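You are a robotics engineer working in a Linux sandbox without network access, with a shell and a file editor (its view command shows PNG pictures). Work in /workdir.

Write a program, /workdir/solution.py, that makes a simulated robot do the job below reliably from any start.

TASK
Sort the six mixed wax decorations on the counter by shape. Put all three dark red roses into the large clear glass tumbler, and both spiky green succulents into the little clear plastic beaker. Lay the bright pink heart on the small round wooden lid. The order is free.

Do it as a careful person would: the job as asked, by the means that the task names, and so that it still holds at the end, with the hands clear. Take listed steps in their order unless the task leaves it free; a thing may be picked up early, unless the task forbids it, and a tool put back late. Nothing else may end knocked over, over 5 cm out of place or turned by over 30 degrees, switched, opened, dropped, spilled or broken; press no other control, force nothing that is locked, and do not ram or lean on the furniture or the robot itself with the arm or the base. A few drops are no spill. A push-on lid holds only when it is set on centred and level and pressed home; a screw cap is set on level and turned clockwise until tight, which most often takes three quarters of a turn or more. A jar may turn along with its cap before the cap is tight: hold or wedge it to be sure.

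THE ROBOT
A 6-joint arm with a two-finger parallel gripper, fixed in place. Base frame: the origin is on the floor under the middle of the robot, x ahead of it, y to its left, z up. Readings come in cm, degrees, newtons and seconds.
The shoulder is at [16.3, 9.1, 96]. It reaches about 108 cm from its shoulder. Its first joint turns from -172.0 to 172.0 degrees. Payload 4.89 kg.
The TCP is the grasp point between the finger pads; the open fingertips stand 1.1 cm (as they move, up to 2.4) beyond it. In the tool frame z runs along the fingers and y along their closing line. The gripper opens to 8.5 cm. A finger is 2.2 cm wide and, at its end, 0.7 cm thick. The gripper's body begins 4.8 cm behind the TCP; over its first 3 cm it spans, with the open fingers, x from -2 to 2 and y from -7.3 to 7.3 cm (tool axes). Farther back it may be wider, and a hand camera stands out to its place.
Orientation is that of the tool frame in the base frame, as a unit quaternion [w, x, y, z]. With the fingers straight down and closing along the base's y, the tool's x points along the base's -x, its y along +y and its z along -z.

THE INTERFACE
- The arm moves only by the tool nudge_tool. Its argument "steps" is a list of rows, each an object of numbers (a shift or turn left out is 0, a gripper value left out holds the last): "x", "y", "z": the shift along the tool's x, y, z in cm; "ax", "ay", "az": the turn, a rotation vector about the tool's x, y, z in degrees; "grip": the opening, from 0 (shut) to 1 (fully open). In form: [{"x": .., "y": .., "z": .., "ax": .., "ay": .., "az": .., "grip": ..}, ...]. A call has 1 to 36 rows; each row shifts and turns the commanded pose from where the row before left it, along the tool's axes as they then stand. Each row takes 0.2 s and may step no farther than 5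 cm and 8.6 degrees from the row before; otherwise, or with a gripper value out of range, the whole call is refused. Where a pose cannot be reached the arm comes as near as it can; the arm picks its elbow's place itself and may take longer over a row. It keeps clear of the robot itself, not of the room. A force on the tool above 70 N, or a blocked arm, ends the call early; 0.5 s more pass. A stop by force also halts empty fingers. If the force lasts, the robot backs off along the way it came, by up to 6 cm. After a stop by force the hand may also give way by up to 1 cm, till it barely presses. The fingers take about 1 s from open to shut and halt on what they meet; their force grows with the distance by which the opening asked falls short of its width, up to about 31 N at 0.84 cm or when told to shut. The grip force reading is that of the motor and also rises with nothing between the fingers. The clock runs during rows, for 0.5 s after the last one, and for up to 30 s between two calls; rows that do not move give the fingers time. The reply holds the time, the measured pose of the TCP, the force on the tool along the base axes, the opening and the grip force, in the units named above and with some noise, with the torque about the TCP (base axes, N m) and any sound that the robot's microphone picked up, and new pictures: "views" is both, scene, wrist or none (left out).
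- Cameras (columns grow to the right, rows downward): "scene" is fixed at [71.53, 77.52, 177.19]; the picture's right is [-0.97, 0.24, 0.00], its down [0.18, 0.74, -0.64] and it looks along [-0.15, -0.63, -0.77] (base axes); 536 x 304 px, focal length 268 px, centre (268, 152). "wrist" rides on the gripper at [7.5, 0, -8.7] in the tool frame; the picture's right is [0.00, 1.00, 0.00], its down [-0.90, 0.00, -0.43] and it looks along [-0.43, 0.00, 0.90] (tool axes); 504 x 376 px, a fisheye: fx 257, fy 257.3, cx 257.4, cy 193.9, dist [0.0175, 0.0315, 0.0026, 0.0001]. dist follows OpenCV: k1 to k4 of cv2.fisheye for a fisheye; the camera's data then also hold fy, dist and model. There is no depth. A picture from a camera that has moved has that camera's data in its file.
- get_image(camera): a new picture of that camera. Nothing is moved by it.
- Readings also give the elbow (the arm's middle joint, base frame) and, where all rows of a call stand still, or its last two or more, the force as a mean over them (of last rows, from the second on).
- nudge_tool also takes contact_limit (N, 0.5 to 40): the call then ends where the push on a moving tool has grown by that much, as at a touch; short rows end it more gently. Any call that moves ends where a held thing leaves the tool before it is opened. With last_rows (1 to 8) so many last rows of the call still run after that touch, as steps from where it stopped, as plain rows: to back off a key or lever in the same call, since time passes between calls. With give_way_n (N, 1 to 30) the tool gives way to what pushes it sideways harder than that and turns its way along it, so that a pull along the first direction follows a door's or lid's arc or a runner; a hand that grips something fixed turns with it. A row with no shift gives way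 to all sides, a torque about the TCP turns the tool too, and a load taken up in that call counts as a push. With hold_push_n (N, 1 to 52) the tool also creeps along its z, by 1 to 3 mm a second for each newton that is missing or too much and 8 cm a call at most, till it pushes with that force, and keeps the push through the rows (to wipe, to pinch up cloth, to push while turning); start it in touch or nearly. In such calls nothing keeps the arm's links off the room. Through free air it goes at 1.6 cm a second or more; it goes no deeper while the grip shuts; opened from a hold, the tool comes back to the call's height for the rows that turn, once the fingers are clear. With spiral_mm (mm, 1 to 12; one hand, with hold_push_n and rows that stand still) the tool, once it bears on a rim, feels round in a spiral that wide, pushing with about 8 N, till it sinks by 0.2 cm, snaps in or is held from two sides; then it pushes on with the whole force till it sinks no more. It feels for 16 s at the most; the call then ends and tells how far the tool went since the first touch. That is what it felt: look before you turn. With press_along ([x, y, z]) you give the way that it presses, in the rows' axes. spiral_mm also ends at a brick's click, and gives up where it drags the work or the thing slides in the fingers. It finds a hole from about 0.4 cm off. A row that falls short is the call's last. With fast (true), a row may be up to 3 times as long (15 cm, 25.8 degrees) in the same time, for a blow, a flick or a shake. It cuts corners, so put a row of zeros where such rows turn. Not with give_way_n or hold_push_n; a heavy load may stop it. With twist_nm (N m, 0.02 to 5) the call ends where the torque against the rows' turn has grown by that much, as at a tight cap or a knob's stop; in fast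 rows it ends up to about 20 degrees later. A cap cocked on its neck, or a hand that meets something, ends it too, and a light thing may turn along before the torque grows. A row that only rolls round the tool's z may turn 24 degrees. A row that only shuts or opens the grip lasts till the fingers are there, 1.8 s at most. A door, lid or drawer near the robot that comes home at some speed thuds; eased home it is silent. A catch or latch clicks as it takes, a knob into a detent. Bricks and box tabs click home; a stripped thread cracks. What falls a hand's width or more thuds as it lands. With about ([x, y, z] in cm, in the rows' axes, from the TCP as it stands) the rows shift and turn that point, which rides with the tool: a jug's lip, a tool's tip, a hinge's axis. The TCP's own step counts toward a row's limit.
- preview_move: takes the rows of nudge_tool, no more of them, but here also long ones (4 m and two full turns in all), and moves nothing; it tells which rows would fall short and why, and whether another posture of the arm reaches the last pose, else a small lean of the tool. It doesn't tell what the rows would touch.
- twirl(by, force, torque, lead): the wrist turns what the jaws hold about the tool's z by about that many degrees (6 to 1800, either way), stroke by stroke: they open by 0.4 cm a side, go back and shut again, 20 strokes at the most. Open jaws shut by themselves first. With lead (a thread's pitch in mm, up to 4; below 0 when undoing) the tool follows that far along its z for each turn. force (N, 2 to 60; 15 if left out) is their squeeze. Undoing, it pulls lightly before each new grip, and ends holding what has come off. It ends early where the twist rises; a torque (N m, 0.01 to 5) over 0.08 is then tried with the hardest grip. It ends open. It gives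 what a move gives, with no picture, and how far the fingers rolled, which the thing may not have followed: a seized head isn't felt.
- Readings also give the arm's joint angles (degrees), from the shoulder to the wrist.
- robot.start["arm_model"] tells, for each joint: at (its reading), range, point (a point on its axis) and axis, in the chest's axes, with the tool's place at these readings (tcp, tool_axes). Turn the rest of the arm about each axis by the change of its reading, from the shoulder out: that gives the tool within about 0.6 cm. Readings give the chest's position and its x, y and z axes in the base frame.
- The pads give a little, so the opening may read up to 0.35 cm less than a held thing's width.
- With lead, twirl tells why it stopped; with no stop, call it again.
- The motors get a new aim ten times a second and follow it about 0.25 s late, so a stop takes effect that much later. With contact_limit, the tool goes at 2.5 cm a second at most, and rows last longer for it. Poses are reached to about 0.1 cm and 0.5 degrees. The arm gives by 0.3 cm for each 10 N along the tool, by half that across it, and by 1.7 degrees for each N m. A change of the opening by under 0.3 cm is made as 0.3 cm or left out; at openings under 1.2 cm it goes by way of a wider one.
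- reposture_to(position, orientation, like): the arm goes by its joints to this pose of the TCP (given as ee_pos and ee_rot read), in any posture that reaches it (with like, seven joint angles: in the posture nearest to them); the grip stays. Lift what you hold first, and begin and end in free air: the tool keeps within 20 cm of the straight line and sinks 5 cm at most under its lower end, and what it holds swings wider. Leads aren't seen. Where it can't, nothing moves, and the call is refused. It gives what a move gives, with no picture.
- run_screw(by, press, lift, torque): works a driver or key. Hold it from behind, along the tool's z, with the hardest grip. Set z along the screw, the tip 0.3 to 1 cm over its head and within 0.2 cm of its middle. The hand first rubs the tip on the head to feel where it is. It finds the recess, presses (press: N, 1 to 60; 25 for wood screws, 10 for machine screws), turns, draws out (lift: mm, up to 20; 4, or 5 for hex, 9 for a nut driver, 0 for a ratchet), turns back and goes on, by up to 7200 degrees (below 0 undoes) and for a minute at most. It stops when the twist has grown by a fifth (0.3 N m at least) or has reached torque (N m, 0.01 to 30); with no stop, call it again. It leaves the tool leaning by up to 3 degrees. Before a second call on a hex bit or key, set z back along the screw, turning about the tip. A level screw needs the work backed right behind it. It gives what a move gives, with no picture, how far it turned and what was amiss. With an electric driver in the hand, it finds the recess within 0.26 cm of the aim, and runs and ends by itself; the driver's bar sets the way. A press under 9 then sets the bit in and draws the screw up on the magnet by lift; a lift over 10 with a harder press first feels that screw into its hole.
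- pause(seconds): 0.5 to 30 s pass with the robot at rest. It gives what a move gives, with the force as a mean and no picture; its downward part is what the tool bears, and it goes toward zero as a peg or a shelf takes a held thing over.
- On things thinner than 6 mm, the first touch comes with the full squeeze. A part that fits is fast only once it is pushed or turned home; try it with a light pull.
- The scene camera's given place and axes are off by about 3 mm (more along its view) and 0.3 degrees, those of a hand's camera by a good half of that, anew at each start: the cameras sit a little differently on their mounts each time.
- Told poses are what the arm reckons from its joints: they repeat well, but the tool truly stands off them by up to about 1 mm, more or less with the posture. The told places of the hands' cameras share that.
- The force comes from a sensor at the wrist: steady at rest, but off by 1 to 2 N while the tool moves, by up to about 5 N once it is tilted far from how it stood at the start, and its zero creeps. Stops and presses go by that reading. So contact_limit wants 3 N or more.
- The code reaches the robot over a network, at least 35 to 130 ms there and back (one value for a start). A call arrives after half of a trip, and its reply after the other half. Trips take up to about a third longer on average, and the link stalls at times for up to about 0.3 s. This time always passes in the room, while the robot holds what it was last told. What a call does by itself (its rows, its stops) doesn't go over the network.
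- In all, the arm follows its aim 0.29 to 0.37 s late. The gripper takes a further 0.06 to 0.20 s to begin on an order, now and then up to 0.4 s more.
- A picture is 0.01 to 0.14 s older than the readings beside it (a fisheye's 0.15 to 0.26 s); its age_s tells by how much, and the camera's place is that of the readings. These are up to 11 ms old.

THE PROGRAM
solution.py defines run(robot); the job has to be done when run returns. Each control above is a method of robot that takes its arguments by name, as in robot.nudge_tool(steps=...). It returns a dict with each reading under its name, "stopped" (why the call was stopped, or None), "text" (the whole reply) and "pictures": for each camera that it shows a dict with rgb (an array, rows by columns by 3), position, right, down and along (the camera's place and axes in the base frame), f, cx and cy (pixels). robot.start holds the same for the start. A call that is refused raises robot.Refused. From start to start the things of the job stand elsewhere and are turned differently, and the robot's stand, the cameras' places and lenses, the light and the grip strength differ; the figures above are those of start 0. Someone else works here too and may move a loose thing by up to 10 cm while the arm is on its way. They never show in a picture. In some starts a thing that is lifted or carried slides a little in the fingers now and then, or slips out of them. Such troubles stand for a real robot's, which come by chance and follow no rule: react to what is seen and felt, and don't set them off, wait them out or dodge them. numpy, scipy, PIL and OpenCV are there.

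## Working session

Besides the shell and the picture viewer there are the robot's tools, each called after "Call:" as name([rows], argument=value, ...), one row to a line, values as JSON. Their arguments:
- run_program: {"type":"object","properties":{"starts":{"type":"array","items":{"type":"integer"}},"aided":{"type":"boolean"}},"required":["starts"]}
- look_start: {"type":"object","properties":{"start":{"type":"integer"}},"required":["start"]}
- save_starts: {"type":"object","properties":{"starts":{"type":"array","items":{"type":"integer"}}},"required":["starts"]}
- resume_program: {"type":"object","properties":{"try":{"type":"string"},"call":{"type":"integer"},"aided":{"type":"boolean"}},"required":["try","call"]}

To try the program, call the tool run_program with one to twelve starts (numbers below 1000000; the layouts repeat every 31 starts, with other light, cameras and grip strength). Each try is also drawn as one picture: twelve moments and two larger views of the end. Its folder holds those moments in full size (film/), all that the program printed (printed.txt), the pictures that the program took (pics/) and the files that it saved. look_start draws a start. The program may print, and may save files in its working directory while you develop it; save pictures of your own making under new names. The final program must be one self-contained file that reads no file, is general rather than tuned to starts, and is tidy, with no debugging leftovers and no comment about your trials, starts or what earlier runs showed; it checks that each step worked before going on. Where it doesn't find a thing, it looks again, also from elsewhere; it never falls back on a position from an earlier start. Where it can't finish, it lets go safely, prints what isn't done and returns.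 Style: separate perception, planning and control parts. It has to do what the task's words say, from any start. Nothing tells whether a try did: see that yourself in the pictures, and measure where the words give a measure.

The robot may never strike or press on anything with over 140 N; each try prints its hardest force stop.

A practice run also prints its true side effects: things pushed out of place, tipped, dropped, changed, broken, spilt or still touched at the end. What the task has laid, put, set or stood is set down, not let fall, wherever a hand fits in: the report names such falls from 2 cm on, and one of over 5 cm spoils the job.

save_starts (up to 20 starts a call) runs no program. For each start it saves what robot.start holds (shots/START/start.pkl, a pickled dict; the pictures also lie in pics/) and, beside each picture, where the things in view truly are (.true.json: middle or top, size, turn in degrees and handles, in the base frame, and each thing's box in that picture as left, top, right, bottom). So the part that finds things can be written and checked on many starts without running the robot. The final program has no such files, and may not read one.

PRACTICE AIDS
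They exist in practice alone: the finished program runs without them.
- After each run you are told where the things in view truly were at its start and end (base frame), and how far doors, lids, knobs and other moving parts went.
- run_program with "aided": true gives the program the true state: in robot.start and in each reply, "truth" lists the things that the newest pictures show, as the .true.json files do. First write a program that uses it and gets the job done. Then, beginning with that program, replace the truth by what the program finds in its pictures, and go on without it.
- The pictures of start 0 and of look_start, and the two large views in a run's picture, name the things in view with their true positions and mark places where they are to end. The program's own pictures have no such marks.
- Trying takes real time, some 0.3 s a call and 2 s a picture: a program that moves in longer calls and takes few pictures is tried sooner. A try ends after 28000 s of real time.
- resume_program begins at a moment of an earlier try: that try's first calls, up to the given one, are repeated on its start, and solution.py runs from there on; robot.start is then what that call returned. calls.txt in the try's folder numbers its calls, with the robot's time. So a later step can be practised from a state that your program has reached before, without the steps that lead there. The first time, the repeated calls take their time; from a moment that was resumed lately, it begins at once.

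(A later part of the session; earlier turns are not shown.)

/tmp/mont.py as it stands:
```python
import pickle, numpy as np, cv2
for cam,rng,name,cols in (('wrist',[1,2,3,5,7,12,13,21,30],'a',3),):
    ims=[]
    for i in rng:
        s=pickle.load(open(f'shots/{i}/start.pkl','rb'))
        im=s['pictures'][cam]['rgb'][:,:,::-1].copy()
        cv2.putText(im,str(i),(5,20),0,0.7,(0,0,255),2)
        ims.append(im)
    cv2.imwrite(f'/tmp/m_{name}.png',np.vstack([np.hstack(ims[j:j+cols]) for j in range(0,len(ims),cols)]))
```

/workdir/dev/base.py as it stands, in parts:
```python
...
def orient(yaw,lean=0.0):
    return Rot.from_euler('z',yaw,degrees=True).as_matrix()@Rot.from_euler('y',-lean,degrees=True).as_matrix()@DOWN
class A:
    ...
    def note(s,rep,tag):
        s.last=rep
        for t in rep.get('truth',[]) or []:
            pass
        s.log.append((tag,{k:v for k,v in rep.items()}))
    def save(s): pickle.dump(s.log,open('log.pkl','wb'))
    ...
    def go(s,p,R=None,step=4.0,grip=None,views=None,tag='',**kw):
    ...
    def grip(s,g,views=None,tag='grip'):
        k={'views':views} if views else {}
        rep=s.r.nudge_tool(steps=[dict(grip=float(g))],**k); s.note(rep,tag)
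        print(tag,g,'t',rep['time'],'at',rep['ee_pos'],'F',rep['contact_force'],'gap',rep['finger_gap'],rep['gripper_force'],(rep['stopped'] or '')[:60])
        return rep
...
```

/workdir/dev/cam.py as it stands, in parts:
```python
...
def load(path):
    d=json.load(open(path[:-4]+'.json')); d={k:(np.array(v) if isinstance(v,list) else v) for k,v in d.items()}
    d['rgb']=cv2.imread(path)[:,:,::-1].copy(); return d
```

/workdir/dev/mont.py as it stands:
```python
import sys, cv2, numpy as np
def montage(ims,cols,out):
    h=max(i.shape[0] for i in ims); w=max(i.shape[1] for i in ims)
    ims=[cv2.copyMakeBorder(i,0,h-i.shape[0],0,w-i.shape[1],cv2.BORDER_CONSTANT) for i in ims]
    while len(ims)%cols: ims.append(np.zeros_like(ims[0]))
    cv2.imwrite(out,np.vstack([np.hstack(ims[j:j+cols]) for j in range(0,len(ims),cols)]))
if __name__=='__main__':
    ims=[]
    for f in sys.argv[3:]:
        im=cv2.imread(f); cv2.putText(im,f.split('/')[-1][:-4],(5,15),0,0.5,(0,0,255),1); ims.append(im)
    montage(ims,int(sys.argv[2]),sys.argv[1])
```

Call:
run_program(starts=[0], aided=true)

```text
start 0: the program ran to its end; ended at 194 s after 122 calls; force stops 0; side effects: beaker tipped; wax rose broken; wax rose broken; beaker was pushed out of place; picture: runs/005_start0/film.png
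truly, at the start (base frame, cm): wax rose middle [51.7, 25.8, 93.0], turned -1.0 degrees; candle glass middle [60.0, 5.8, 95.6], turned 169.0 degrees; wax rose middle [52.8, 18.8, 93.0], turned -98.0 degrees; wax rose middle [58.1, 30.6, 92.9], turned 126.0 degrees; wax succulent middle [57.3, 24.7, 93.2], turned -97.0 degrees; plastic beaker middle [83.1, 8.9, 94.2], turned -72.0 degrees; wax succulent middle [58.0, 18.9, 93.1], turned 140.0 degrees; wax heart middle [51.5, 31.0, 92.7], turned 162.0 degrees; wooden candle lid middle [77.9, 47.6, 91.7], turned 13.0 degrees
truly, at the end (base frame, cm): wax rose middle [51.8, 26.0, 93.0], turned 0.0 degrees; candle glass middle [60.0, 5.8, 95.6], turned 169.0 degrees; wax rose middle [59.8, 6.6, 93.3], turned -116.0 degrees; wax rose middle [59.7, 4.1, 93.1], turned -138.0 degrees; wax succulent middle [57.2, 24.7, 93.2], turned -122.0 degrees; plastic beaker middle [76.6, 10.4, 93.4], turned -102.0 degrees; wax succulent middle [83.1, 9.0, 92.2], turned 143.0 degrees; wax heart middle [78.0, 47.6, 93.2], turned 162.0 degrees; wooden candle lid middle [77.9, 47.6, 91.7], turned 13.0 degrees; decoration mould middle [75.3, -7.4, 92.1], turned -78.0 degrees; number two cork trivet middle [56.1, 25.0, 91.5], turned -90.0 degrees; wick tin middle [90.3, 23.6, 94.0], turned -90.0 degrees
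truly, parts that move: left wax counter cupboard door turns from 0 (shut) to 94 (open) degrees: 0 at the start, 0 to 0 on the way, 0 at the end; top wax counter drawer slides from 0 (shut) to 475 (open) mm: 0 at the start, 0 to 0 on the way, 0 at the end; second wax counter drawer slides from 0 (shut) to 475 (open) mm: 0 at the start, 0 to 0 on the way, 0 at the end
F [-0.3, -0.5, 3.7] gap 1.56 31.3 
grip 0.5294117647058824 t 154.2 at [58.2, 30.65, 95.32] F [0.3, 0.0, 0.1] gap 4.52 0.1 
tip 0.6 t 155.1 aim [58.1 30.6 95. ] at [58.22, 30.67, 95.01] rot err 0.47 F [0.4, -0.1, 0.7] gap 4.52 0.0 
grip 0 t 156.5 at [58.23, 30.64, 95.13] F [-0.4, -0.7, 3.0] gap 1.84 30.3 
grip 0.5294117647058824 t 158.1 at [58.21, 30.65, 95.0] F [-0.3, 0.2, -0.1] gap 4.52 0.1 
tip 0.3 t 159.0 aim [58.1 30.6 94.7] at [58.18, 30.65, 94.68] rot err 0.47 F [0.1, -0.4, 0.0] gap 4.52 0.1 
grip 0 t 160.6 at [58.18, 30.65, 94.69] F [0.4, -0.1, 0.0] gap 1.8 30.6 
grip 0.5294117647058824 t 162.1 at [58.18, 30.65, 94.69] F [0.4, -0.3, -0.1] gap 4.56 0.0 
tip 0.9 t 163.0 aim [58.1 30.6 95.3] at [58.21, 30.64, 95.29] rot err 0.51 F [0.1, -0.4, 0.1] gap 4.56 0.0 
grip 0 t 164.6 at [58.21, 30.64, 95.3] F [0.2, -0.4, -0.5] gap 1.56 30.5 
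lift t 165.8 aim [ 58.1  30.6 106. ] at [58.11, 30.67, 106.02] rot err 0.47 F [0.6, 0.0, -0.5] gap 1.56 30.9 
carry t 167.9 aim [ 60.    5.8 106. ] at [59.99, 5.83, 105.94] rot err 0.51 F [0.4, 0.3, 0.0] gap 1.56 31.4 
down t 170.2 aim [60.   5.8 98.6] at [60.01, 5.85, 98.55] rot err 0.51 F [-0.2, -0.1, -0.2] gap 1.56 30.8 
grip 0.25411764705882356 t 171.5 at [60.01, 5.85, 98.56] F [-0.1, 0.0, 0.0] gap 2.12 0.1 
up t 172.6 aim [ 60.    5.8 106. ] at [60.01, 5.84, 105.96] rot err 0.62 F [-0.2, 0.0, 0.0] gap 2.12 0.1 
heart t 174.9 aim [ 51.5  31.  106. ] at [51.47, 31.12, 105.94] rot err 0.37 F [-0.3, -0.3, 0.1] gap 4.52 0.1 
tip t 176.3 aim [51.5 31.  94.7] at [51.65, 31.1, 94.59] rot err 0.26 F [0.3, -0.5, 0.6] gap 4.52 0.0 
grip 0 t 177.8 at [51.65, 31.1, 94.61] F [0.2, -0.7, 0.3] gap 2.48 30.6 
lift t 178.9 aim [ 51.5  31.  102. ] at [51.52, 31.04, 101.99] rot err 0.37 F [0.4, -0.1, 0.1] gap 2.48 30.5 
carry t 181.2 aim [ 77.9  47.6 102. ] at [77.95, 47.68, 102.13] rot err 0.42 F [-0.1, -0.3, 0.0] gap 2.48 31.1 
down t 183.1 aim [77.9 47.6 96.2] at [78.01, 47.63, 96.31] rot err 0.37 F [0.1, 0.2, 0.1] gap 2.48 30.7 
down t 186.8 aim [77.9 47.6 94.8] at [77.99, 47.62, 95.1] rot err 0.37 F [0.2, -0.1, 2.4] gap 2.48 30.6 
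grip 0.47058823529411764 t 188.1 at [78.01, 47.63, 94.99] F [-0.5, -0.3, 0.2] gap 4.0 0.1 
up t 189.4 aim [ 77.9  47.6 106. ] at [77.81, 47.61, 104.78] rot err 0.87 F [0.1, -0.3, 0.0] gap 4.0 0.1 
up t 192.2 aim [ 79.1   8.9 106. ] at [78.99, 8.79, 104.68] rot err 0.91 F [-0.4, -0.6, 0.5] gap 8.48 0.1 
up t 193.7 aim [ 64.    5.8 108. ] at [63.92, 5.73, 106.47] rot err 0.99 F [0.1, 0.0, 0.0] gap 8.48 0.1
```

```bash
cd /workdir; cut -c1-150 runs/005_start0/printed.txt | head -105; P=runs/005_start0/pics; python3 dev/mont.py /tmp/a.png 4 $(ls $P/*wrist.png | head -17 | tail -16); python3 - <<'E'
import pickle
L=pickle.load(open('/workdir/runs/005_start0/log.pkl','rb'))
for tag,r in L:
    ks=[k for k in r if k not in ('stopped', 'text', 'time', 'ee_pos', 'ee_rot', 'contact_force', 'moment', 'finger_gap', 'gripper_force', 'joint angles', 'elbow', "joints allow a turn about the tool's z of", 'chest position', 'chest axes', 'truth', 'pictures','arm_model')]
    if ks: print(tag,r['time'],{k:r[k] for k in ks})
E
```

```text
over t 3.2 aim [ 58.  20. 112.] at [58.05, 20.14, 112.04] rot err 0.11 F [0.1, -0.5, 0.1] gap 8.52 0.0 
beaker t 5.5 aim [ 83.1   8.9 104. ] at [83.14, 8.96, 104.05] rot err 0.16 F [-0.3, -0.1, 0.5] gap 8.52 0.1 
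grip 0.23529411764705882 t 7.2 at [83.14, 8.96, 104.05] F [0.5, -0.1, 0.1] gap 2.04 0.1 
beaker t 8.1 aim [ 83.1   8.9 100.2] at [83.18, 8.95, 100.25] rot err 0.16 F [-0.1, 0.0, -0.3] gap 2.04 0.1 
probe 2.0 t 10.6 aim [83.1  8.9 94. ] at [83.12, 8.94, 98.9] rot err 0.16 F [-0.3, 0.0, 0.3] gap 1.96 0.1 stopped in row 10: the force on the tool cha
up t 11.5 aim [ 83.1   8.9 102. ] at [83.16, 8.99, 102.01] rot err 0.0 F [0.0, 0.0, 0.0] gap 1.96 0.0 
grip 0.2823529411764706 t 12.6 at [83.16, 8.99, 102.04] F [0.0, -0.3, -0.4] gap 2.36 0.0 
beaker t 13.5 aim [ 83.1   8.9 100.2] at [83.17, 8.97, 100.23] rot err 0.0 F [0.2, 0.4, 0.1] gap 2.36 0.1 
probe 2.4 t 15.9 aim [83.1  8.9 94. ] at [83.16, 8.99, 98.99] rot err 0.11 F [-0.1, 0.5, 0.6] gap 2.36 0.0 stopped in row 9: the force on the tool cha
up t 16.8 aim [ 83.1   8.9 102. ] at [83.14, 8.99, 101.93] rot err 0.0 F [0.5, -0.2, -0.8] gap 2.36 0.1 
grip 0.32941176470588235 t 17.9 at [83.14, 8.99, 101.93] F [0.3, -0.1, -0.9] gap 2.88 0.0 
beaker t 18.8 aim [ 83.1   8.9 100.2] at [83.18, 9.01, 100.16] rot err 0.0 F [0.4, 0.3, 0.7] gap 2.88 0.0 
probe 2.8 t 21.2 aim [83.1  8.9 94. ] at [83.14, 9.02, 99.01] rot err 0.11 F [0.3, 0.2, 0.4] gap 2.88 0.0 stopped in row 9: the force on the tool chan
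up t 22.1 aim [ 83.1   8.9 102. ] at [83.14, 8.9, 101.95] rot err 0.0 F [0.8, -0.7, -0.6] gap 2.88 0.0 
grip 0.3764705882352941 t 23.6 at [83.14, 8.91, 101.97] F [0.0, -0.6, -0.8] gap 3.16 0.0 
beaker t 24.5 aim [ 83.1   8.9 100.2] at [83.2, 8.93, 100.2] rot err 0.0 F [-0.2, 0.2, 0.0] gap 3.16 0.1 
probe 3.2 t 31.6 aim [83.1  8.9 94. ] at [83.22, 8.96, 94.12] rot err 0.0 F [0.3, -0.3, 0.1] gap 3.16 0.0 
up t 32.7 aim [ 83.1   8.9 102. ] at [83.17, 8.97, 102.11] rot err 0.0 F [0.3, 0.5, -0.1] gap 3.16 0.1 
grip 0.4117647058823529 t 34.2 at [83.17, 8.97, 102.14] F [0.3, 0.4, -0.3] gap 3.48 0.0 
beaker t 35.1 aim [ 83.1   8.9 100.2] at [83.16, 8.97, 100.31] rot err 0.0 F [-0.2, 0.2, 0.2] gap 3.48 0.2 
probe 3.5 t 42.2 aim [83.1  8.9 94. ] at [83.21, 9.0, 94.22] rot err 0.0 F [0.5, -0.2, -0.1] gap 3.48 0.0 
up t 43.3 aim [ 83.1   8.9 102. ] at [83.14, 8.91, 102.17] rot err 0.0 F [-0.1, 0.0, -0.6] gap 3.48 0.0 
up t 44.2 aim [ 83.1   8.9 106. ] at [83.2, 8.99, 106.21] rot err 0.11 F [0.1, -0.3, -0.1] gap 3.48 0.1 
succ t 46.6 aim [ 57.3  24.7 106. ] at [57.35, 24.8, 106.23] rot err 0.11 F [0.1, -0.3, 0.2] gap 4.96 0.0 
tip t 48.1 aim [57.3  24.7  95.05] at [57.42, 24.8, 95.27] rot err 0.0 F [0.3, 0.0, -0.2] gap 4.96 0.0 
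grip 0 t 49.8 at [57.41, 24.79, 95.52] F [-0.4, -0.3, 5.7] gap 3.0 30.9 
lift t 50.8 aim [ 57.3  24.7 106. ] at [57.43, 24.79, 103.42] rot err 0.23 F [0.6, 0.0, -1.0] gap 0.0 22.8 stopped in row 3: the held thing left the t
carry t 53.1 aim [ 83.1   8.9 106. ] at [83.2, 8.92, 106.08] rot err 0.11 F [0.3, 0.0, -0.3] gap 0.0 23.3 
down t 55.2 aim [83.1   8.9  99.85] at [83.21, 8.92, 99.92] rot err 0.11 F [0.4, -0.3, 0.0] gap 0.0 23.3 
grip 0.47058823529411764 t 56.7 at [83.2, 8.92, 99.92] F [0.3, -0.3, 0.4] gap 4.0 0.0 
up t 57.8 aim [ 83.1   8.9 106. ] at [83.09, 8.95, 106.0] rot err 0.11 F [0.5, -0.7, -0.2] gap 4.0 0.1 
succ t 60.0 aim [ 58.   18.9 106. ] at [58.03, 18.95, 105.96] rot err 0.23 F [0.2, -0.5, -0.3] gap 5.0 0.0 
tip t 61.5 aim [58.   18.9  95.05] at [58.07, 18.96, 95.08] rot err 0.11 F [0.2, -0.5, 0.5] gap 5.0 0.1 
grip 0 t 62.8 at [58.07, 18.96, 95.07] F [0.1, -0.3, 0.6] gap 3.28 30.9 
lift t 64.1 aim [ 58.   18.9 106. ] at [58.04, 18.96, 106.01] rot err 0.11 F [0.2, -0.2, -0.6] gap 3.28 31.2 
carry t 66.2 aim [ 83.1   8.9 106. ] at [83.15, 8.91, 106.08] rot err 0.11 F [0.0, -0.4, -0.2] gap 3.28 30.4 
down t 68.3 aim [83.1   8.9  99.85] at [83.2, 8.96, 99.89] rot err 0.11 F [0.0, -0.5, -0.2] gap 3.28 30.8 
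grip 0.47058823529411764 t 69.4 at [83.2, 8.97, 99.9] F [-0.2, 0.0, 0.2] gap 4.0 0.1 
up t 70.5 aim [ 83.1   8.9 106. ] at [83.2, 8.98, 105.97] rot err 0.11 F [0.0, -0.2, -0.5] gap 4.0 0.1 
rose t 73.0 aim [ 51.7  25.8 106. ] at [51.67, 25.88, 105.97] rot err 0.36 F [0.5, -0.1, -0.4] gap 4.52 0.0 
grip 0.5294117647058824 t 73.9 at [51.72, 25.88, 105.94] F [0.4, 0.0, -0.5] gap 4.52 0.0 
tip 1.5 t 75.3 aim [51.7 25.8 95.9] at [51.79, 25.87, 95.86] rot err 0.11 F [0.3, -0.4, 0.4] gap 4.52 0.1 
grip 0 t 76.8 at [51.79, 25.91, 96.13] F [-0.3, -0.3, 5.6] gap 1.52 31.0 
grip 0.5294117647058824 t 79.1 at [51.78, 25.91, 96.14] F [-0.2, 0.1, 0.4] gap 4.48 0.0 
tip 1.2 t 80.0 aim [51.7 25.8 95.6] at [51.82, 25.9, 95.61] rot err 0.23 F [0.1, -0.6, -0.1] gap 4.48 0.0 
grip 0 t 81.5 at [51.81, 25.88, 95.9] F [-0.6, -0.1, 5.8] gap 1.84 31.5 
grip 0.5294117647058824 t 83.7 at [51.81, 25.88, 95.9] F [0.2, -0.3, 0.5] gap 4.56 0.1 
tip 0.9 t 84.6 aim [51.7 25.8 95.3] at [51.82, 25.87, 95.25] rot err 0.23 F [0.0, 0.0, -0.2] gap 4.56 0.0 
grip 0 t 85.9 at [51.84, 25.91, 95.68] F [-0.9, -0.7, 9.3] gap 2.16 30.5 
grip 0.5294117647058824 t 88.2 at [51.87, 25.9, 95.95] F [0.2, -0.5, 0.1] gap 4.56 0.0 
tip 0.6 t 89.1 aim [51.7 25.8 95. ] at [51.79, 25.94, 95.0] rot err 0.34 F [-0.1, -0.3, 0.2] gap 4.56 0.0 
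grip 0 t 90.6 at [51.8, 25.94, 94.98] F [0.1, -0.3, 1.2] gap 2.8 30.8 
grip 0.5294117647058824 t 91.8 at [51.8, 25.94, 94.98] F [0.3, -0.3, 0.4] gap 4.52 0.1 
tip 0.3 t 92.7 aim [51.7 25.8 94.7] at [51.78, 25.95, 94.67] rot err 0.34 F [0.5, -0.5, 0.3] gap 4.52 0.0 
grip 0 t 94.0 at [51.78, 25.95, 94.69] F [0.3, -0.7, 0.5] gap 2.72 30.6 
grip 0.5294117647058824 t 95.3 at [51.76, 25.86, 94.68] F [0.5, -0.3, 0.4] gap 4.56 0.1 
tip 0.9 t 96.2 aim [51.7 25.8 95.3] at [51.75, 25.85, 95.33] rot err 0.34 F [-0.2, 0.2, -0.1] gap 4.56 0.0 
grip 0 t 97.7 at [51.77, 25.84, 95.66] F [-1.0, 0.2, 7.2] gap 2.04 30.7 
lift t 98.7 aim [ 51.7  25.8 106. ] at [51.8, 25.84, 102.73] rot err 0.47 F [0.5, -0.1, -0.5] gap 0.0 23.7 stopped in row 3: the held thing left the t
carry t 100.6 aim [ 60.    5.8 106. ] at [60.0, 5.86, 106.0] rot err 0.32 F [-0.1, 0.1, -0.1] gap 0.0 23.8 
down t 102.9 aim [60.   5.8 98.6] at [60.03, 5.84, 98.53] rot err 0.26 F [1.0, 0.1, 0.4] gap 0.0 23.6 
grip 0.07058823529411765 t 104.4 at [60.03, 5.84, 98.53] F [0.4, 0.0, 0.5] gap 0.6 0.1 
up t 105.5 aim [ 60.    5.8 106. ] at [59.99, 5.85, 105.99] rot err 0.34 F [0.3, 0.4, 0.2] gap 0.6 0.1 
rose t 107.1 aim [ 52.8  18.8 106. ] at [52.79, 18.85, 105.93] rot err 0.34 F [0.9, -0.8, -0.2] gap 4.48 0.0 
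grip 0.5294117647058824 t 108.0 at [52.79, 18.84, 105.93] F [0.6, -0.7, -0.1] gap 4.48 0.0 
tip 1.5 t 109.6 aim [52.8 18.8 95.9] at [52.87, 18.86, 95.82] rot err 0.34 F [-0.1, -0.4, 0.2] gap 4.48 0.2 
grip 0 t 111.7 at [52.93, 18.88, 96.18] F [0.7, 0.3, 6.6] gap 0.92 30.7 
grip 0.5294117647058824 t 113.6 at [52.95, 18.88, 96.19] F [0.5, 0.0, -0.1] gap 4.48 0.0 
tip 1.2 t 114.5 aim [52.8 18.8 95.6] at [52.93, 18.89, 95.55] rot err 0.34 F [0.3, -0.3, 0.3] gap 4.48 0.0 
grip 0 t 116.0 at [52.92, 18.87, 95.63] F [0.1, 0.2, 1.8] gap 1.48 30.7 
grip 0.5294117647058824 t 117.3 at [52.9, 18.85, 95.55] F [0.2, -0.3, -0.3] gap 4.52 0.0 
tip 0.9 t 118.2 aim [52.8 18.8 95.3] at [52.92, 18.88, 95.2] rot err 0.34 F [-0.3, -0.3, -0.1] gap 4.52 0.0 
grip 0 t 119.7 at [52.91, 18.88, 95.22] F [0.0, 0.1, 0.4] gap 1.8 30.8 
grip 0.5294117647058824 t 121.2 at [52.91, 18.88, 95.22] F [0.1, 0.2, 0.1] gap 4.48 0.1 
tip 0.6 t 122.1 aim [52.8 18.8 95. ] at [52.93, 18.85, 94.95] rot err 0.34 F [-0.2, 0.4, -0.1] gap 4.48 0.1 
grip 0 t 123.5 at [52.93, 18.85, 94.95] F [-0.2, -0.1, 0.3] gap 1.84 30.8 
grip 0.5294117647058824 t 125.0 at [52.93, 18.85, 94.96] F [0.0, 0.0, 0.0] gap 4.48 0.1 
tip 0.3 t 125.9 aim [52.8 18.8 94.7] at [52.93, 18.89, 94.64] rot err 0.34 F [0.2, -0.1, 0.0] gap 4.48 0.0 
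grip 0 t 127.4 at [52.93, 18.89, 94.65] F [0.4, -0.3, 0.0] gap 1.76 30.8 
grip 0.5294117647058824 t 128.7 at [52.93, 18.89, 94.65] F [0.2, 0.3, -0.2] gap 4.52 0.0 
tip 0.9 t 129.6 aim [52.8 18.8 95.3] at [52.93, 18.88, 95.21] rot err 0.34 F [0.5, -0.4, 0.0] gap 4.52 0.0 
grip 0 t 131.1 at [52.93, 18.87, 95.24] F [0.3, -0.3, 0.0] gap 1.68 30.3 
lift t 132.3 aim [ 52.8  18.8 106. ] at [52.8, 18.88, 105.92] rot err 0.34 F [0.0, 0.4, -0.3] gap 1.68 30.5 
carry t 134.0 aim [ 60.    5.8 106. ] at [60.03, 5.81, 106.01] rot err 0.34 F [0.3, 0.1, 0.6] gap 1.68 30.9 
down t 136.3 aim [60.   5.8 98.6] at [60.07, 5.9, 98.53] rot err 0.34 F [0.3, 0.2, 0.8] gap 1.68 30.8 
grip 0.268235294117647 t 137.4 at [60.07, 5.9, 98.53] F [0.6, -0.1, 1.0] gap 2.28 0.1 
up t 138.5 aim [ 60.    5.8 106. ] at [60.03, 5.9, 105.99] rot err 0.34 F [-0.1, -0.3, 0.1] gap 2.28 0.1 
rose t 140.7 aim [ 58.1  30.6 106. ] at [58.13, 30.63, 106.0] rot err 0.36 F [0.5, -0.2, -0.1] gap 4.48 0.1 
grip 0.5294117647058824 t 141.6 at [58.13, 30.62, 106.0] F [0.3, -0.6, -0.1] gap 4.48 0.0 
tip 1.5 t 143.1 aim [58.1 30.6 95.9] at [58.21, 30.66, 95.88] rot err 0.34 F [0.6, 0.0, -0.2] gap 4.48 0.0 
grip 0 t 144.8 at [58.21, 30.66, 95.98] F [0.6, 0.3, 2.7] gap 0.96 30.2 
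grip 0.5294117647058824 t 146.3 at [58.21, 30.65, 95.9] F [0.4, -0.4, -0.3] gap 4.52 0.1 
tip 1.2 t 147.2 aim [58.1 30.6 95.6] at [58.21, 30.66, 95.6] rot err 0.34 F [0.2, -0.1, 0.3] gap 4.52 0.1 
grip 0 t 148.8 at [58.2, 30.66, 95.63] F [0.7, -0.1, 2.3] gap 1.32 30.5 
grip 0.5294117647058824 t 150.3 at [58.2, 30.63, 95.56] F [0.5, -0.1, 0.6] gap 4.52 0.0 
tip 0.9 t 151.2 aim [58.1 30.6 95.3] at [58.23, 30.65, 95.26] rot err 0.47 F [0.3, -0.5, 0.4] gap 4.52 0.1 
grip 0 t 152.7 at [58.23, 30.65, 95.44] F [-0.3, -0.5, 3.7] gap 1.56 31.3 
grip 0.5294117647058824 t 154.2 at [58.2, 30.65, 95.32] F [0.3, 0.0, 0.1] gap 4.52 0.1 
tip 0.6 t 155.1 aim [58.1 30.6 95. ] at [58.22, 30.67, 95.01] rot err 0.47 F [0.4, -0.1, 0.7] gap 4.52 0.0 
grip 0 t 156.5 at [58.23, 30.64, 95.13] F [-0.4, -0.7, 3.0] gap 1.84 30.3 
grip 0.5294117647058824 t 158.1 at [58.21, 30.65, 95.0] F [-0.3, 0.2, -0.1] gap 4.52 0.1 
tip 0.3 t 159.0 aim [58.1 30.6 94.7] at [58.18, 30.65, 94.68] rot err 0.47 F [0.1, -0.4, 0.0] gap 4.52 0.1 
grip 0 t 160.6 at [58.18, 30.65, 94.69] F [0.4, -0.1, 0.0] gap 1.8 30.6 
grip 0.5294117647058824 t 162.1 at [58.18, 30.65, 94.69] F [0.4, -0.3, -0.1] gap 4.56 0.0 
tip 0.9 t 163.0 aim [58.1 30.6 95.3] at [58.21, 30.64, 95.29] rot err 0.51 F [0.1, -0.4, 0.1] gap 4.56 0.0 
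grip 7.2 {'mean force': [0.4, -0.26, 0.02]}
probe 2.0 10.6 {'stopped in row 10': "the force on the tool changed by as much as was asked; the commanded pose now lies on the row's line, as far along as the tool got"}
grip 12.6 {'mean force': [0.35, -0.42, -0.35]}
probe 2.4 15.9 {'stopped in row 9': "the force on the tool changed by as much as was asked; the commanded pose now lies on the row's line, as far along as the tool got"}
grip 17.9 {'mean force': [0.48, -0.03, -0.74]}
probe 2.8 21.2 {'stopped in row 9': "the force on the tool changed by as much as was asked; the commanded pose now lies on the row's line, as far along as the tool got"}
grip 23.6 {'mean force': [0.3, -0.51, -0.42]}
grip 34.2 {'mean force': [0.28, 0.42, -0.28]}
grip 49.8 {'mean force': [-0.16, -0.34, 2.8]}
lift 50.8 {'stopped in row 3': 'the held thing left the tool; the commanded pose is now the measured one'}
grip 56.7 {'mean force': [0.57, -0.26, 0.21]}
grip 62.8 {'mean force': [0.27, -0.17, 0.5]}
grip 69.4 {'mean force': [0.03, -0.09, 0.03]}
grip 73.9 {'mean force': [0.21, -0.13, -0.41]}
grip 76.8 {'mean force': [-0.06, -0.49, 3.02]}
grip 79.1 {'mean force': [0.04, -0.06, 1.88]}
grip 81.5 {'mean force': [-0.41, -0.35, 3.17]}
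grip 83.7 {'mean force': [0.05, -0.13, 2.29]}
grip 85.9 {'mean force': [-0.65, -0.36, 4.52]}
grip 88.2 {'mean force': [0.17, -0.45, 0.9]}
grip 90.6 {'mean force': [0.21, -0.34, 0.64]}
grip 91.8 {'mean force': [0.23, -0.32, 0.5]}
grip 94.0 {'mean force': [0.33, -0.45, 0.48]}
grip 95.3 {'mean force': [0.42, -0.23, 0.41]}
grip 97.7 {'mean force': [-0.39, 0.01, 3.86]}
lift 98.7 {'stopped in row 3': 'the held thing left the tool; the commanded pose is now the measured one'}
grip 104.4 {'mean force': [0.5, -0.02, 0.5]}
grip 108.0 {'mean force': [0.57, -0.63, -0.1]}
grip 111.7 {'mean force': [0.05, -0.09, 3.39]}
grip 113.6 {'mean force': [0.71, -0.18, 0.03]}
grip 116.0 {'mean force': [0.06, -0.03, 1.39]}
grip 117.3 {'mean force': [0.4, -0.08, 0.25]}
grip 119.7 {'mean force': [-0.08, 0.0, 0.48]}
grip 121.2 {'mean force': [0.16, 0.04, 0.13]}
grip 123.5 {'mean force': [0.1, -0.02, 0.25]}
grip 125.0 {'mean force': [0.13, -0.02, 0.27]}
grip 127.4 {'mean force': [0.2, -0.06, 0.02]}
grip 128.7 {'mean force': [0.22, -0.05, -0.04]}
grip 131.1 {'mean force': [0.31, -0.42, -0.02]}
grip 137.4 {'mean force': [0.36, -0.24, 0.49]}
grip 141.6 {'mean force': [0.54, -0.26, -0.19]}
grip 144.8 {'mean force': [0.43, 0.01, 1.54]}
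grip 146.3 {'mean force': [0.37, -0.12, 0.53]}
grip 148.8 {'mean force': [0.38, -0.26, 1.32]}
grip 150.3 {'mean force': [0.49, -0.16, 0.85]}
grip 152.7 {'mean force': [-0.1, -0.41, 2.39]}
grip 154.2 {'mean force': [0.18, -0.12, 0.76]}
grip 156.5 {'mean force': [-0.08, -0.19, 1.58]}
grip 158.1 {'mean force': [-0.12, -0.15, 0.54]}
grip 160.6 {'mean force': [0.46, -0.19, 0.04]}
grip 162.1 {'mean force': [0.46, -0.21, 0.0]}
grip 164.6 {'mean force': [0.11, -0.3, -0.18]}
grip 171.5 {'mean force': [-0.14, -0.21, -0.1]}
grip 177.8 {'mean force': [0.07, -0.58, 0.35]}
grip 188.1 {'mean force': [0.02, -0.21, 0.8]}
up 189.4 {'out of reach, approached as far as the arm can': 'row 3 (row 3: joint 3 at its end (1 is at the shoulder); short by 1.3 cm and 0.0 degrees)'}
```

View /tmp/a.png

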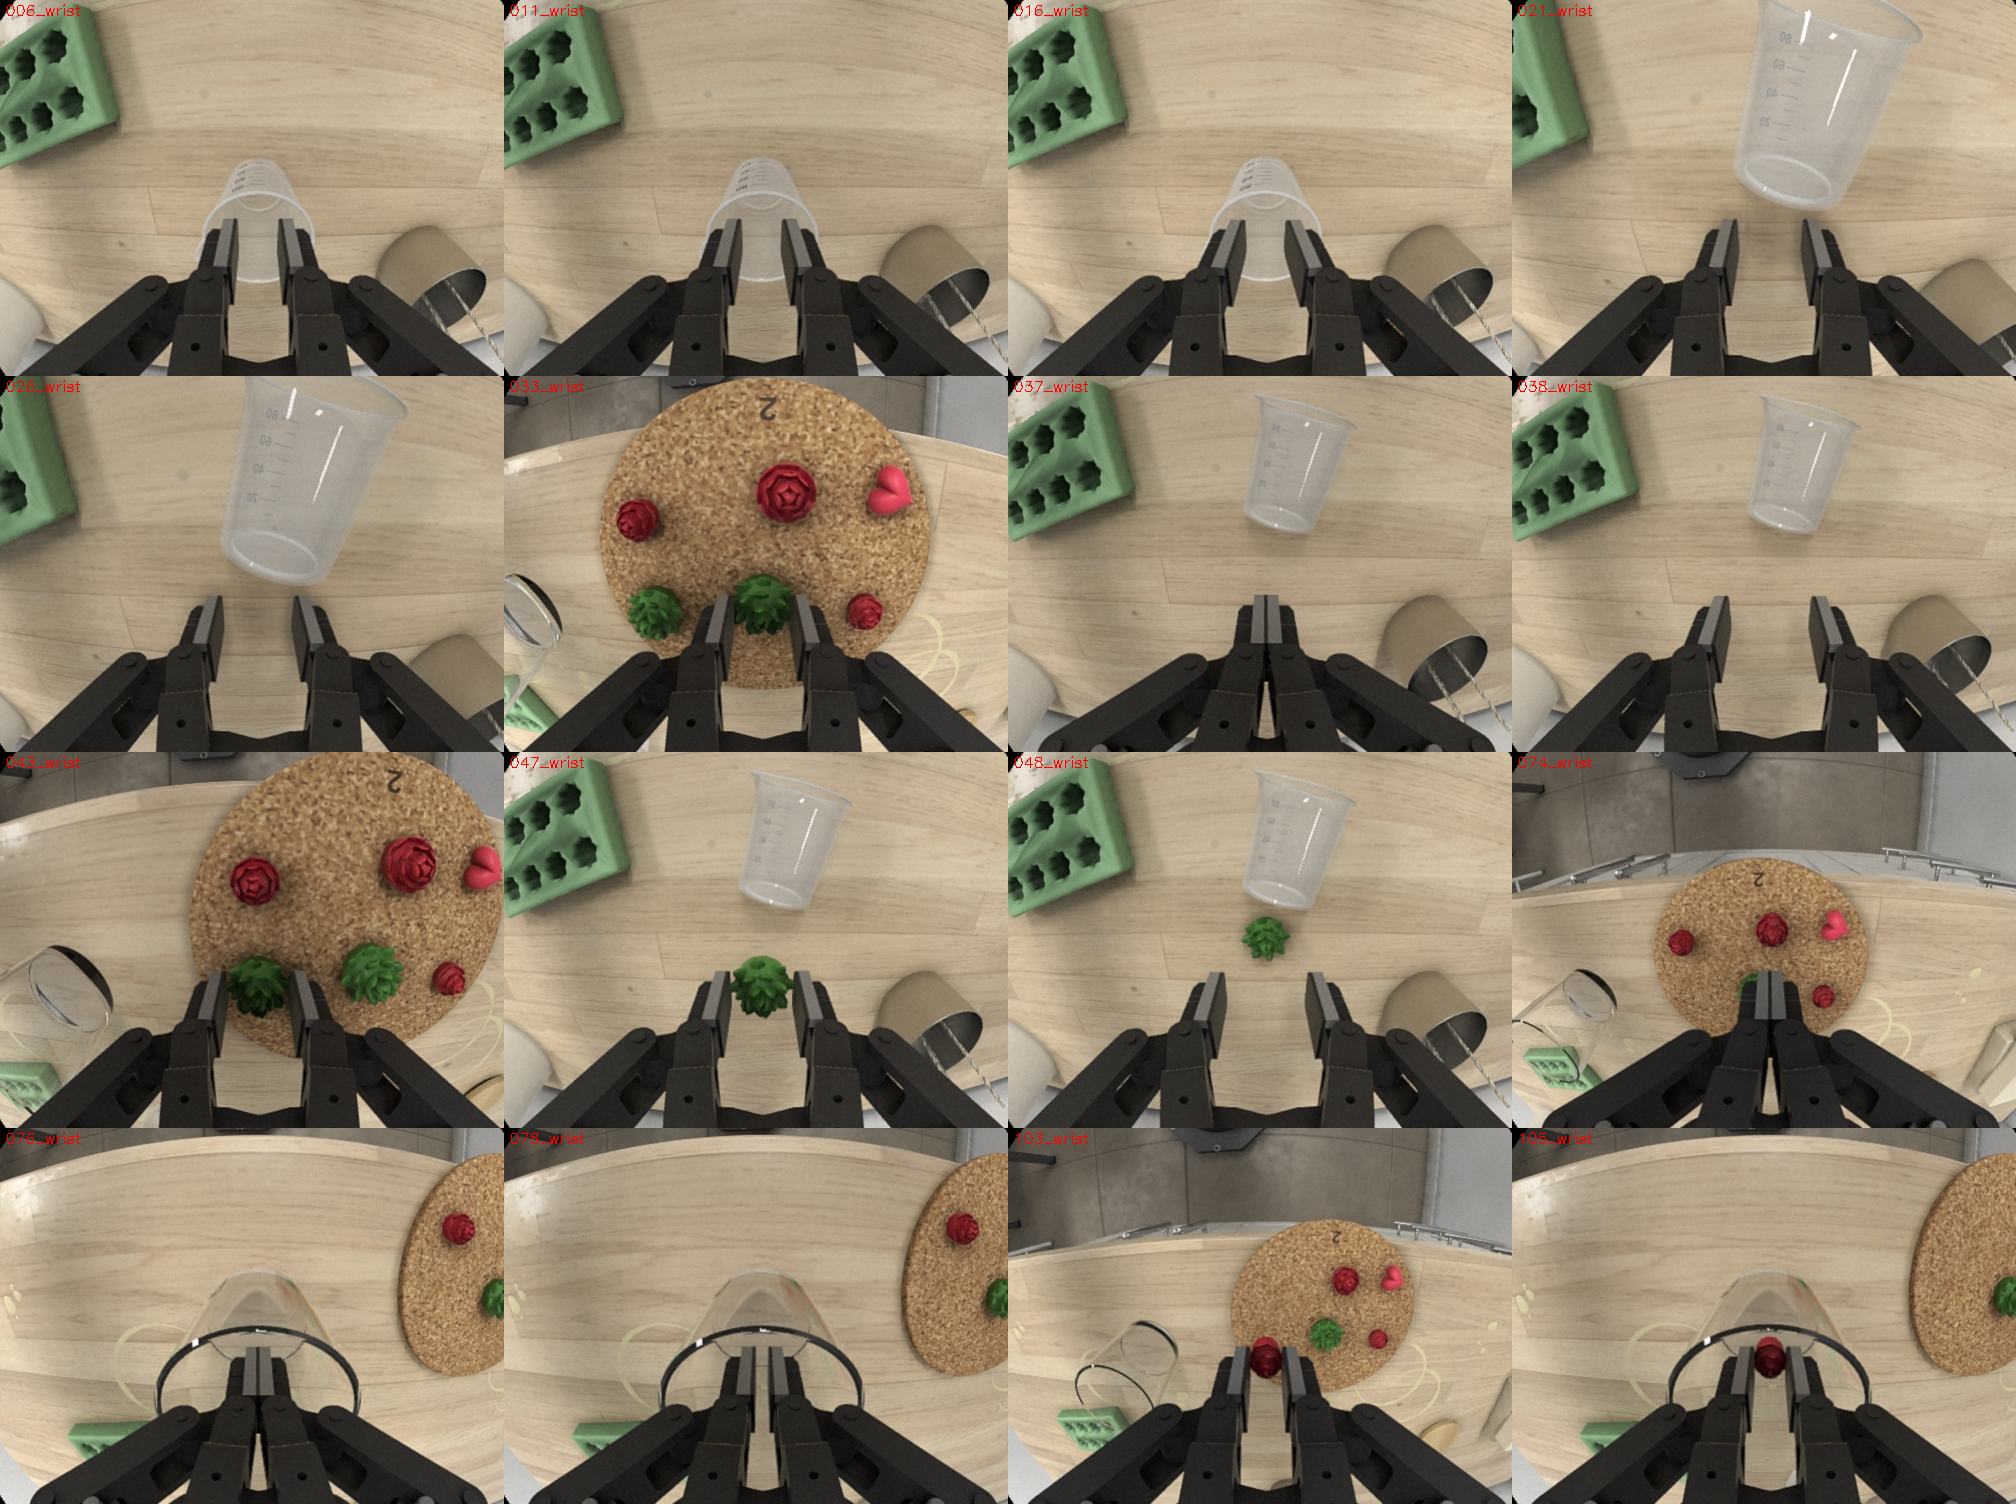

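```bash
cd /workdir; cat dev/base.py > solution.py; cat >> solution.py <<'E'
def run(robot):
    a=A(robot)
    T=robot.start['truth']
    def get(n): return [np.array(t['centre']) for t in T if t['name']==n]
    try:
        a.go([58,20,112],orient(0),tag='over')
        for i,s in enumerate(get('wax rose')):
            a.go([s[0],s[1],102],orient(0),grip=4.5/8.5,tag='rose')
            a.go([s[0],s[1],92+0.4+2.4],orient(0),step=3,tag='tip')
            a.grip(0)
            a.go([s[0],s[1],96],tag='lift',views='wrist')
            a.go([s[0],s[1],92+0.45+2.4],step=0.5,tag='tip')
            a.grip(4.5/8.5)
            a.go([s[0],s[1],102],tag='lift')
    finally: a.save()
E
```

```text
(no output)
```

Call:
run_program(starts=[0], aided=true)

```text
start 0: the program ran to its end; ended at 30 s after 22 calls; force stops 0; side effects: wax rose broken; wax rose broken; picture: runs/006_start0/film.png
truly, at the start (base frame, cm): wax rose middle [51.7, 25.8, 93.0], turned -1.0 degrees; candle glass middle [60.0, 5.8, 95.6], turned 169.0 degrees; wax rose middle [52.8, 18.8, 93.0], turned -98.0 degrees; wax rose middle [58.1, 30.6, 92.9], turned 126.0 degrees; wax succulent middle [57.3, 24.7, 93.2], turned -97.0 degrees; plastic beaker middle [83.1, 8.9, 94.2], turned -72.0 degrees; wax succulent middle [58.0, 18.9, 93.1], turned 140.0 degrees; wax heart middle [51.5, 31.0, 92.7], turned 162.0 degrees; wooden candle lid middle [77.9, 47.6, 91.7], turned 13.0 degrees
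truly, at the end (base frame, cm): wax rose middle [51.7, 25.8, 93.0], turned -2.0 degrees; candle glass middle [60.0, 5.8, 95.6], turned 169.0 degrees; wax rose middle [52.8, 18.8, 93.0], turned -100.0 degrees; wax rose middle [58.1, 30.6, 92.9], turned 126.0 degrees; wax succulent middle [57.3, 24.7, 93.2], turned -97.0 degrees; plastic beaker middle [83.1, 8.9, 94.2], turned -72.0 degrees; wax succulent middle [58.0, 18.9, 93.1], turned 140.0 degrees; wax heart middle [51.5, 31.0, 92.7], turned 162.0 degrees; wooden candle lid middle [77.9, 47.6, 91.7], turned 13.0 degrees; number two cork trivet middle [56.0, 25.0, 91.5], turned -90.0 degrees; wick tin middle [90.3, 23.6, 94.0], turned -90.0 degrees; soy wax slab middle [71.3, 70.6, 96.4], turned -93.0 degrees; decoration mould middle [75.3, -7.4, 92.1], turned -78.0 degrees; soy wax slab middle [71.3, 70.6, 92.8], turned -82.0 degrees
truly, parts that move: left wax counter cupboard door turns from 0 (shut) to 94 (open) degrees: 0 at the start, 0 to 0 on the way, 0 at the end; top wax counter drawer slides from 0 (shut) to 475 (open) mm: 0 at the start, 0 to 0 on the way, 0 at the end
over t 3.2 aim [ 58.  20. 112.] at [58.0, 20.11, 112.04] rot err 0.11 F [0.1, -0.5, -0.3] gap 8.52 0.0 
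rose t 4.7 aim [ 51.7  25.8 102. ] at [51.78, 25.92, 102.07] rot err 0.11 F [-0.2, 0.0, 0.0] gap 4.52 0.1 
tip t 6.0 aim [51.7 25.8 94.8] at [51.76, 25.82, 94.82] rot err 0.11 F [0.4, -0.5, 0.0] gap 4.52 0.1 
grip 0 t 7.3 at [51.76, 25.82, 94.86] F [0.3, -0.1, 0.7] gap 2.8 30.3 
lift t 8.2 aim [51.7 25.8 96. ] at [51.75, 25.83, 96.04] rot err 0.11 F [0.0, 0.0, -0.9] gap 2.72 31.0 
tip t 9.5 aim [51.7  25.8  94.85] at [51.78, 25.84, 94.98] rot err 0.11 F [0.0, 0.2, -0.1] gap 2.72 30.7 
grip 0.5294117647058824 t 10.8 at [51.78, 25.84, 94.98] F [0.0, -0.3, 0.2] gap 4.56 0.0 
lift t 11.8 aim [ 51.7  25.8 102. ] at [51.77, 25.82, 102.08] rot err 0.0 F [0.3, 0.0, -0.6] gap 4.56 0.1 
rose t 13.0 aim [ 52.8  18.8 102. ] at [52.88, 18.83, 102.01] rot err 0.23 F [0.2, 0.0, 0.1] gap 4.56 0.0 
tip t 14.2 aim [52.8 18.8 94.8] at [52.89, 18.85, 94.87] rot err 0.11 F [0.2, 0.1, 0.2] gap 4.56 0.2 
grip 0 t 15.7 at [52.88, 18.86, 94.89] F [0.0, 0.0, 0.9] gap 2.0 31.1 
lift t 16.6 aim [52.8 18.8 96. ] at [52.85, 18.86, 96.04] rot err 0.0 F [0.1, -0.5, -0.4] gap 1.92 30.7 
tip t 17.9 aim [52.8  18.8  94.85] at [52.84, 18.85, 94.95] rot err 0.0 F [0.2, -0.4, 0.2] gap 1.88 30.4 
grip 0.5294117647058824 t 19.4 at [52.84, 18.85, 94.96] F [0.2, -0.4, 0.5] gap 4.52 0.0 
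lift t 20.5 aim [ 52.8  18.8 102. ] at [52.82, 18.84, 102.1] rot err 0.0 F [0.5, -0.4, -0.8] gap 4.52 0.1 
rose t 22.0 aim [ 58.1  30.6 102. ] at [58.12, 30.73, 102.13] rot err 0.16 F [0.2, -0.3, -0.4] gap 4.52 0.0 
tip t 23.3 aim [58.1 30.6 94.8] at [58.16, 30.68, 94.86] rot err 0.0 F [0.4, -0.1, 0.4] gap 4.52 0.0 
grip 0 t 24.8 at [58.16, 30.68, 94.89] F [0.3, 0.0, 0.8] gap 2.04 30.8 
lift t 25.7 aim [58.1 30.6 96. ] at [58.16, 30.67, 96.07] rot err 0.0 F [0.0, -0.8, -0.5] gap 1.92 30.7 
tip t 27.0 aim [58.1  30.6  94.85] at [58.23, 30.63, 94.93] rot err 0.0 F [0.4, 0.0, 0.4] gap 1.92 30.8 
grip 0.5294117647058824 t 28.4 at [58.15, 30.66, 94.9] F [0.4, -0.3, 0.2] gap 4.56 0.1 
lift t 29.5 aim [ 58.1  30.6 102. ] at [58.12, 30.67, 102.08] rot err 0.0 F [-0.1, -0.4, -0.3] gap 4.56 0.0
```

```bash
cd /workdir; cat dev/base.py > solution.py; cat >> solution.py <<'E'
def run(robot):
    a=A(robot)
    T=robot.start['truth']
    def get(n): return [np.array(t['centre']) for t in T if t['name']==n]
    def g(w,n=1):
        rep=robot.nudge_tool(steps=[dict(grip=w/8.5)]+[{}]*(n-1)); a.note(rep,'g')
        print('ask %.2f gap %.2f force %.1f Fz %.1f t %.1f'%(w,rep['finger_gap'],rep['gripper_force'],rep['contact_force'][2],rep['time']))
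    try:
        s=[np.array(t['centre']) for t in T if t['name']=='wax rose' and t['size'][0]>2.9][0]
        a.go([s[0],s[1],112],orient(0),tag='over')
        a.go([s[0],s[1],102],orient(0),grip=4.5/8.5,tag='rose')
        a.go([s[0],s[1],92+0.3+2.4],orient(0),step=3,tag='tip')
        for w in np.arange(3.2,2.0,-0.05):
            g(3.6); g(w)
        g(3.6)
        print('small steps')
        for w in np.arange(3.3,2.3,-0.1): g(w)
        g(4.5)
        a.go([s[0],s[1],102],tag='lift')
    finally: a.save()
E
```

```text
(no output)
```

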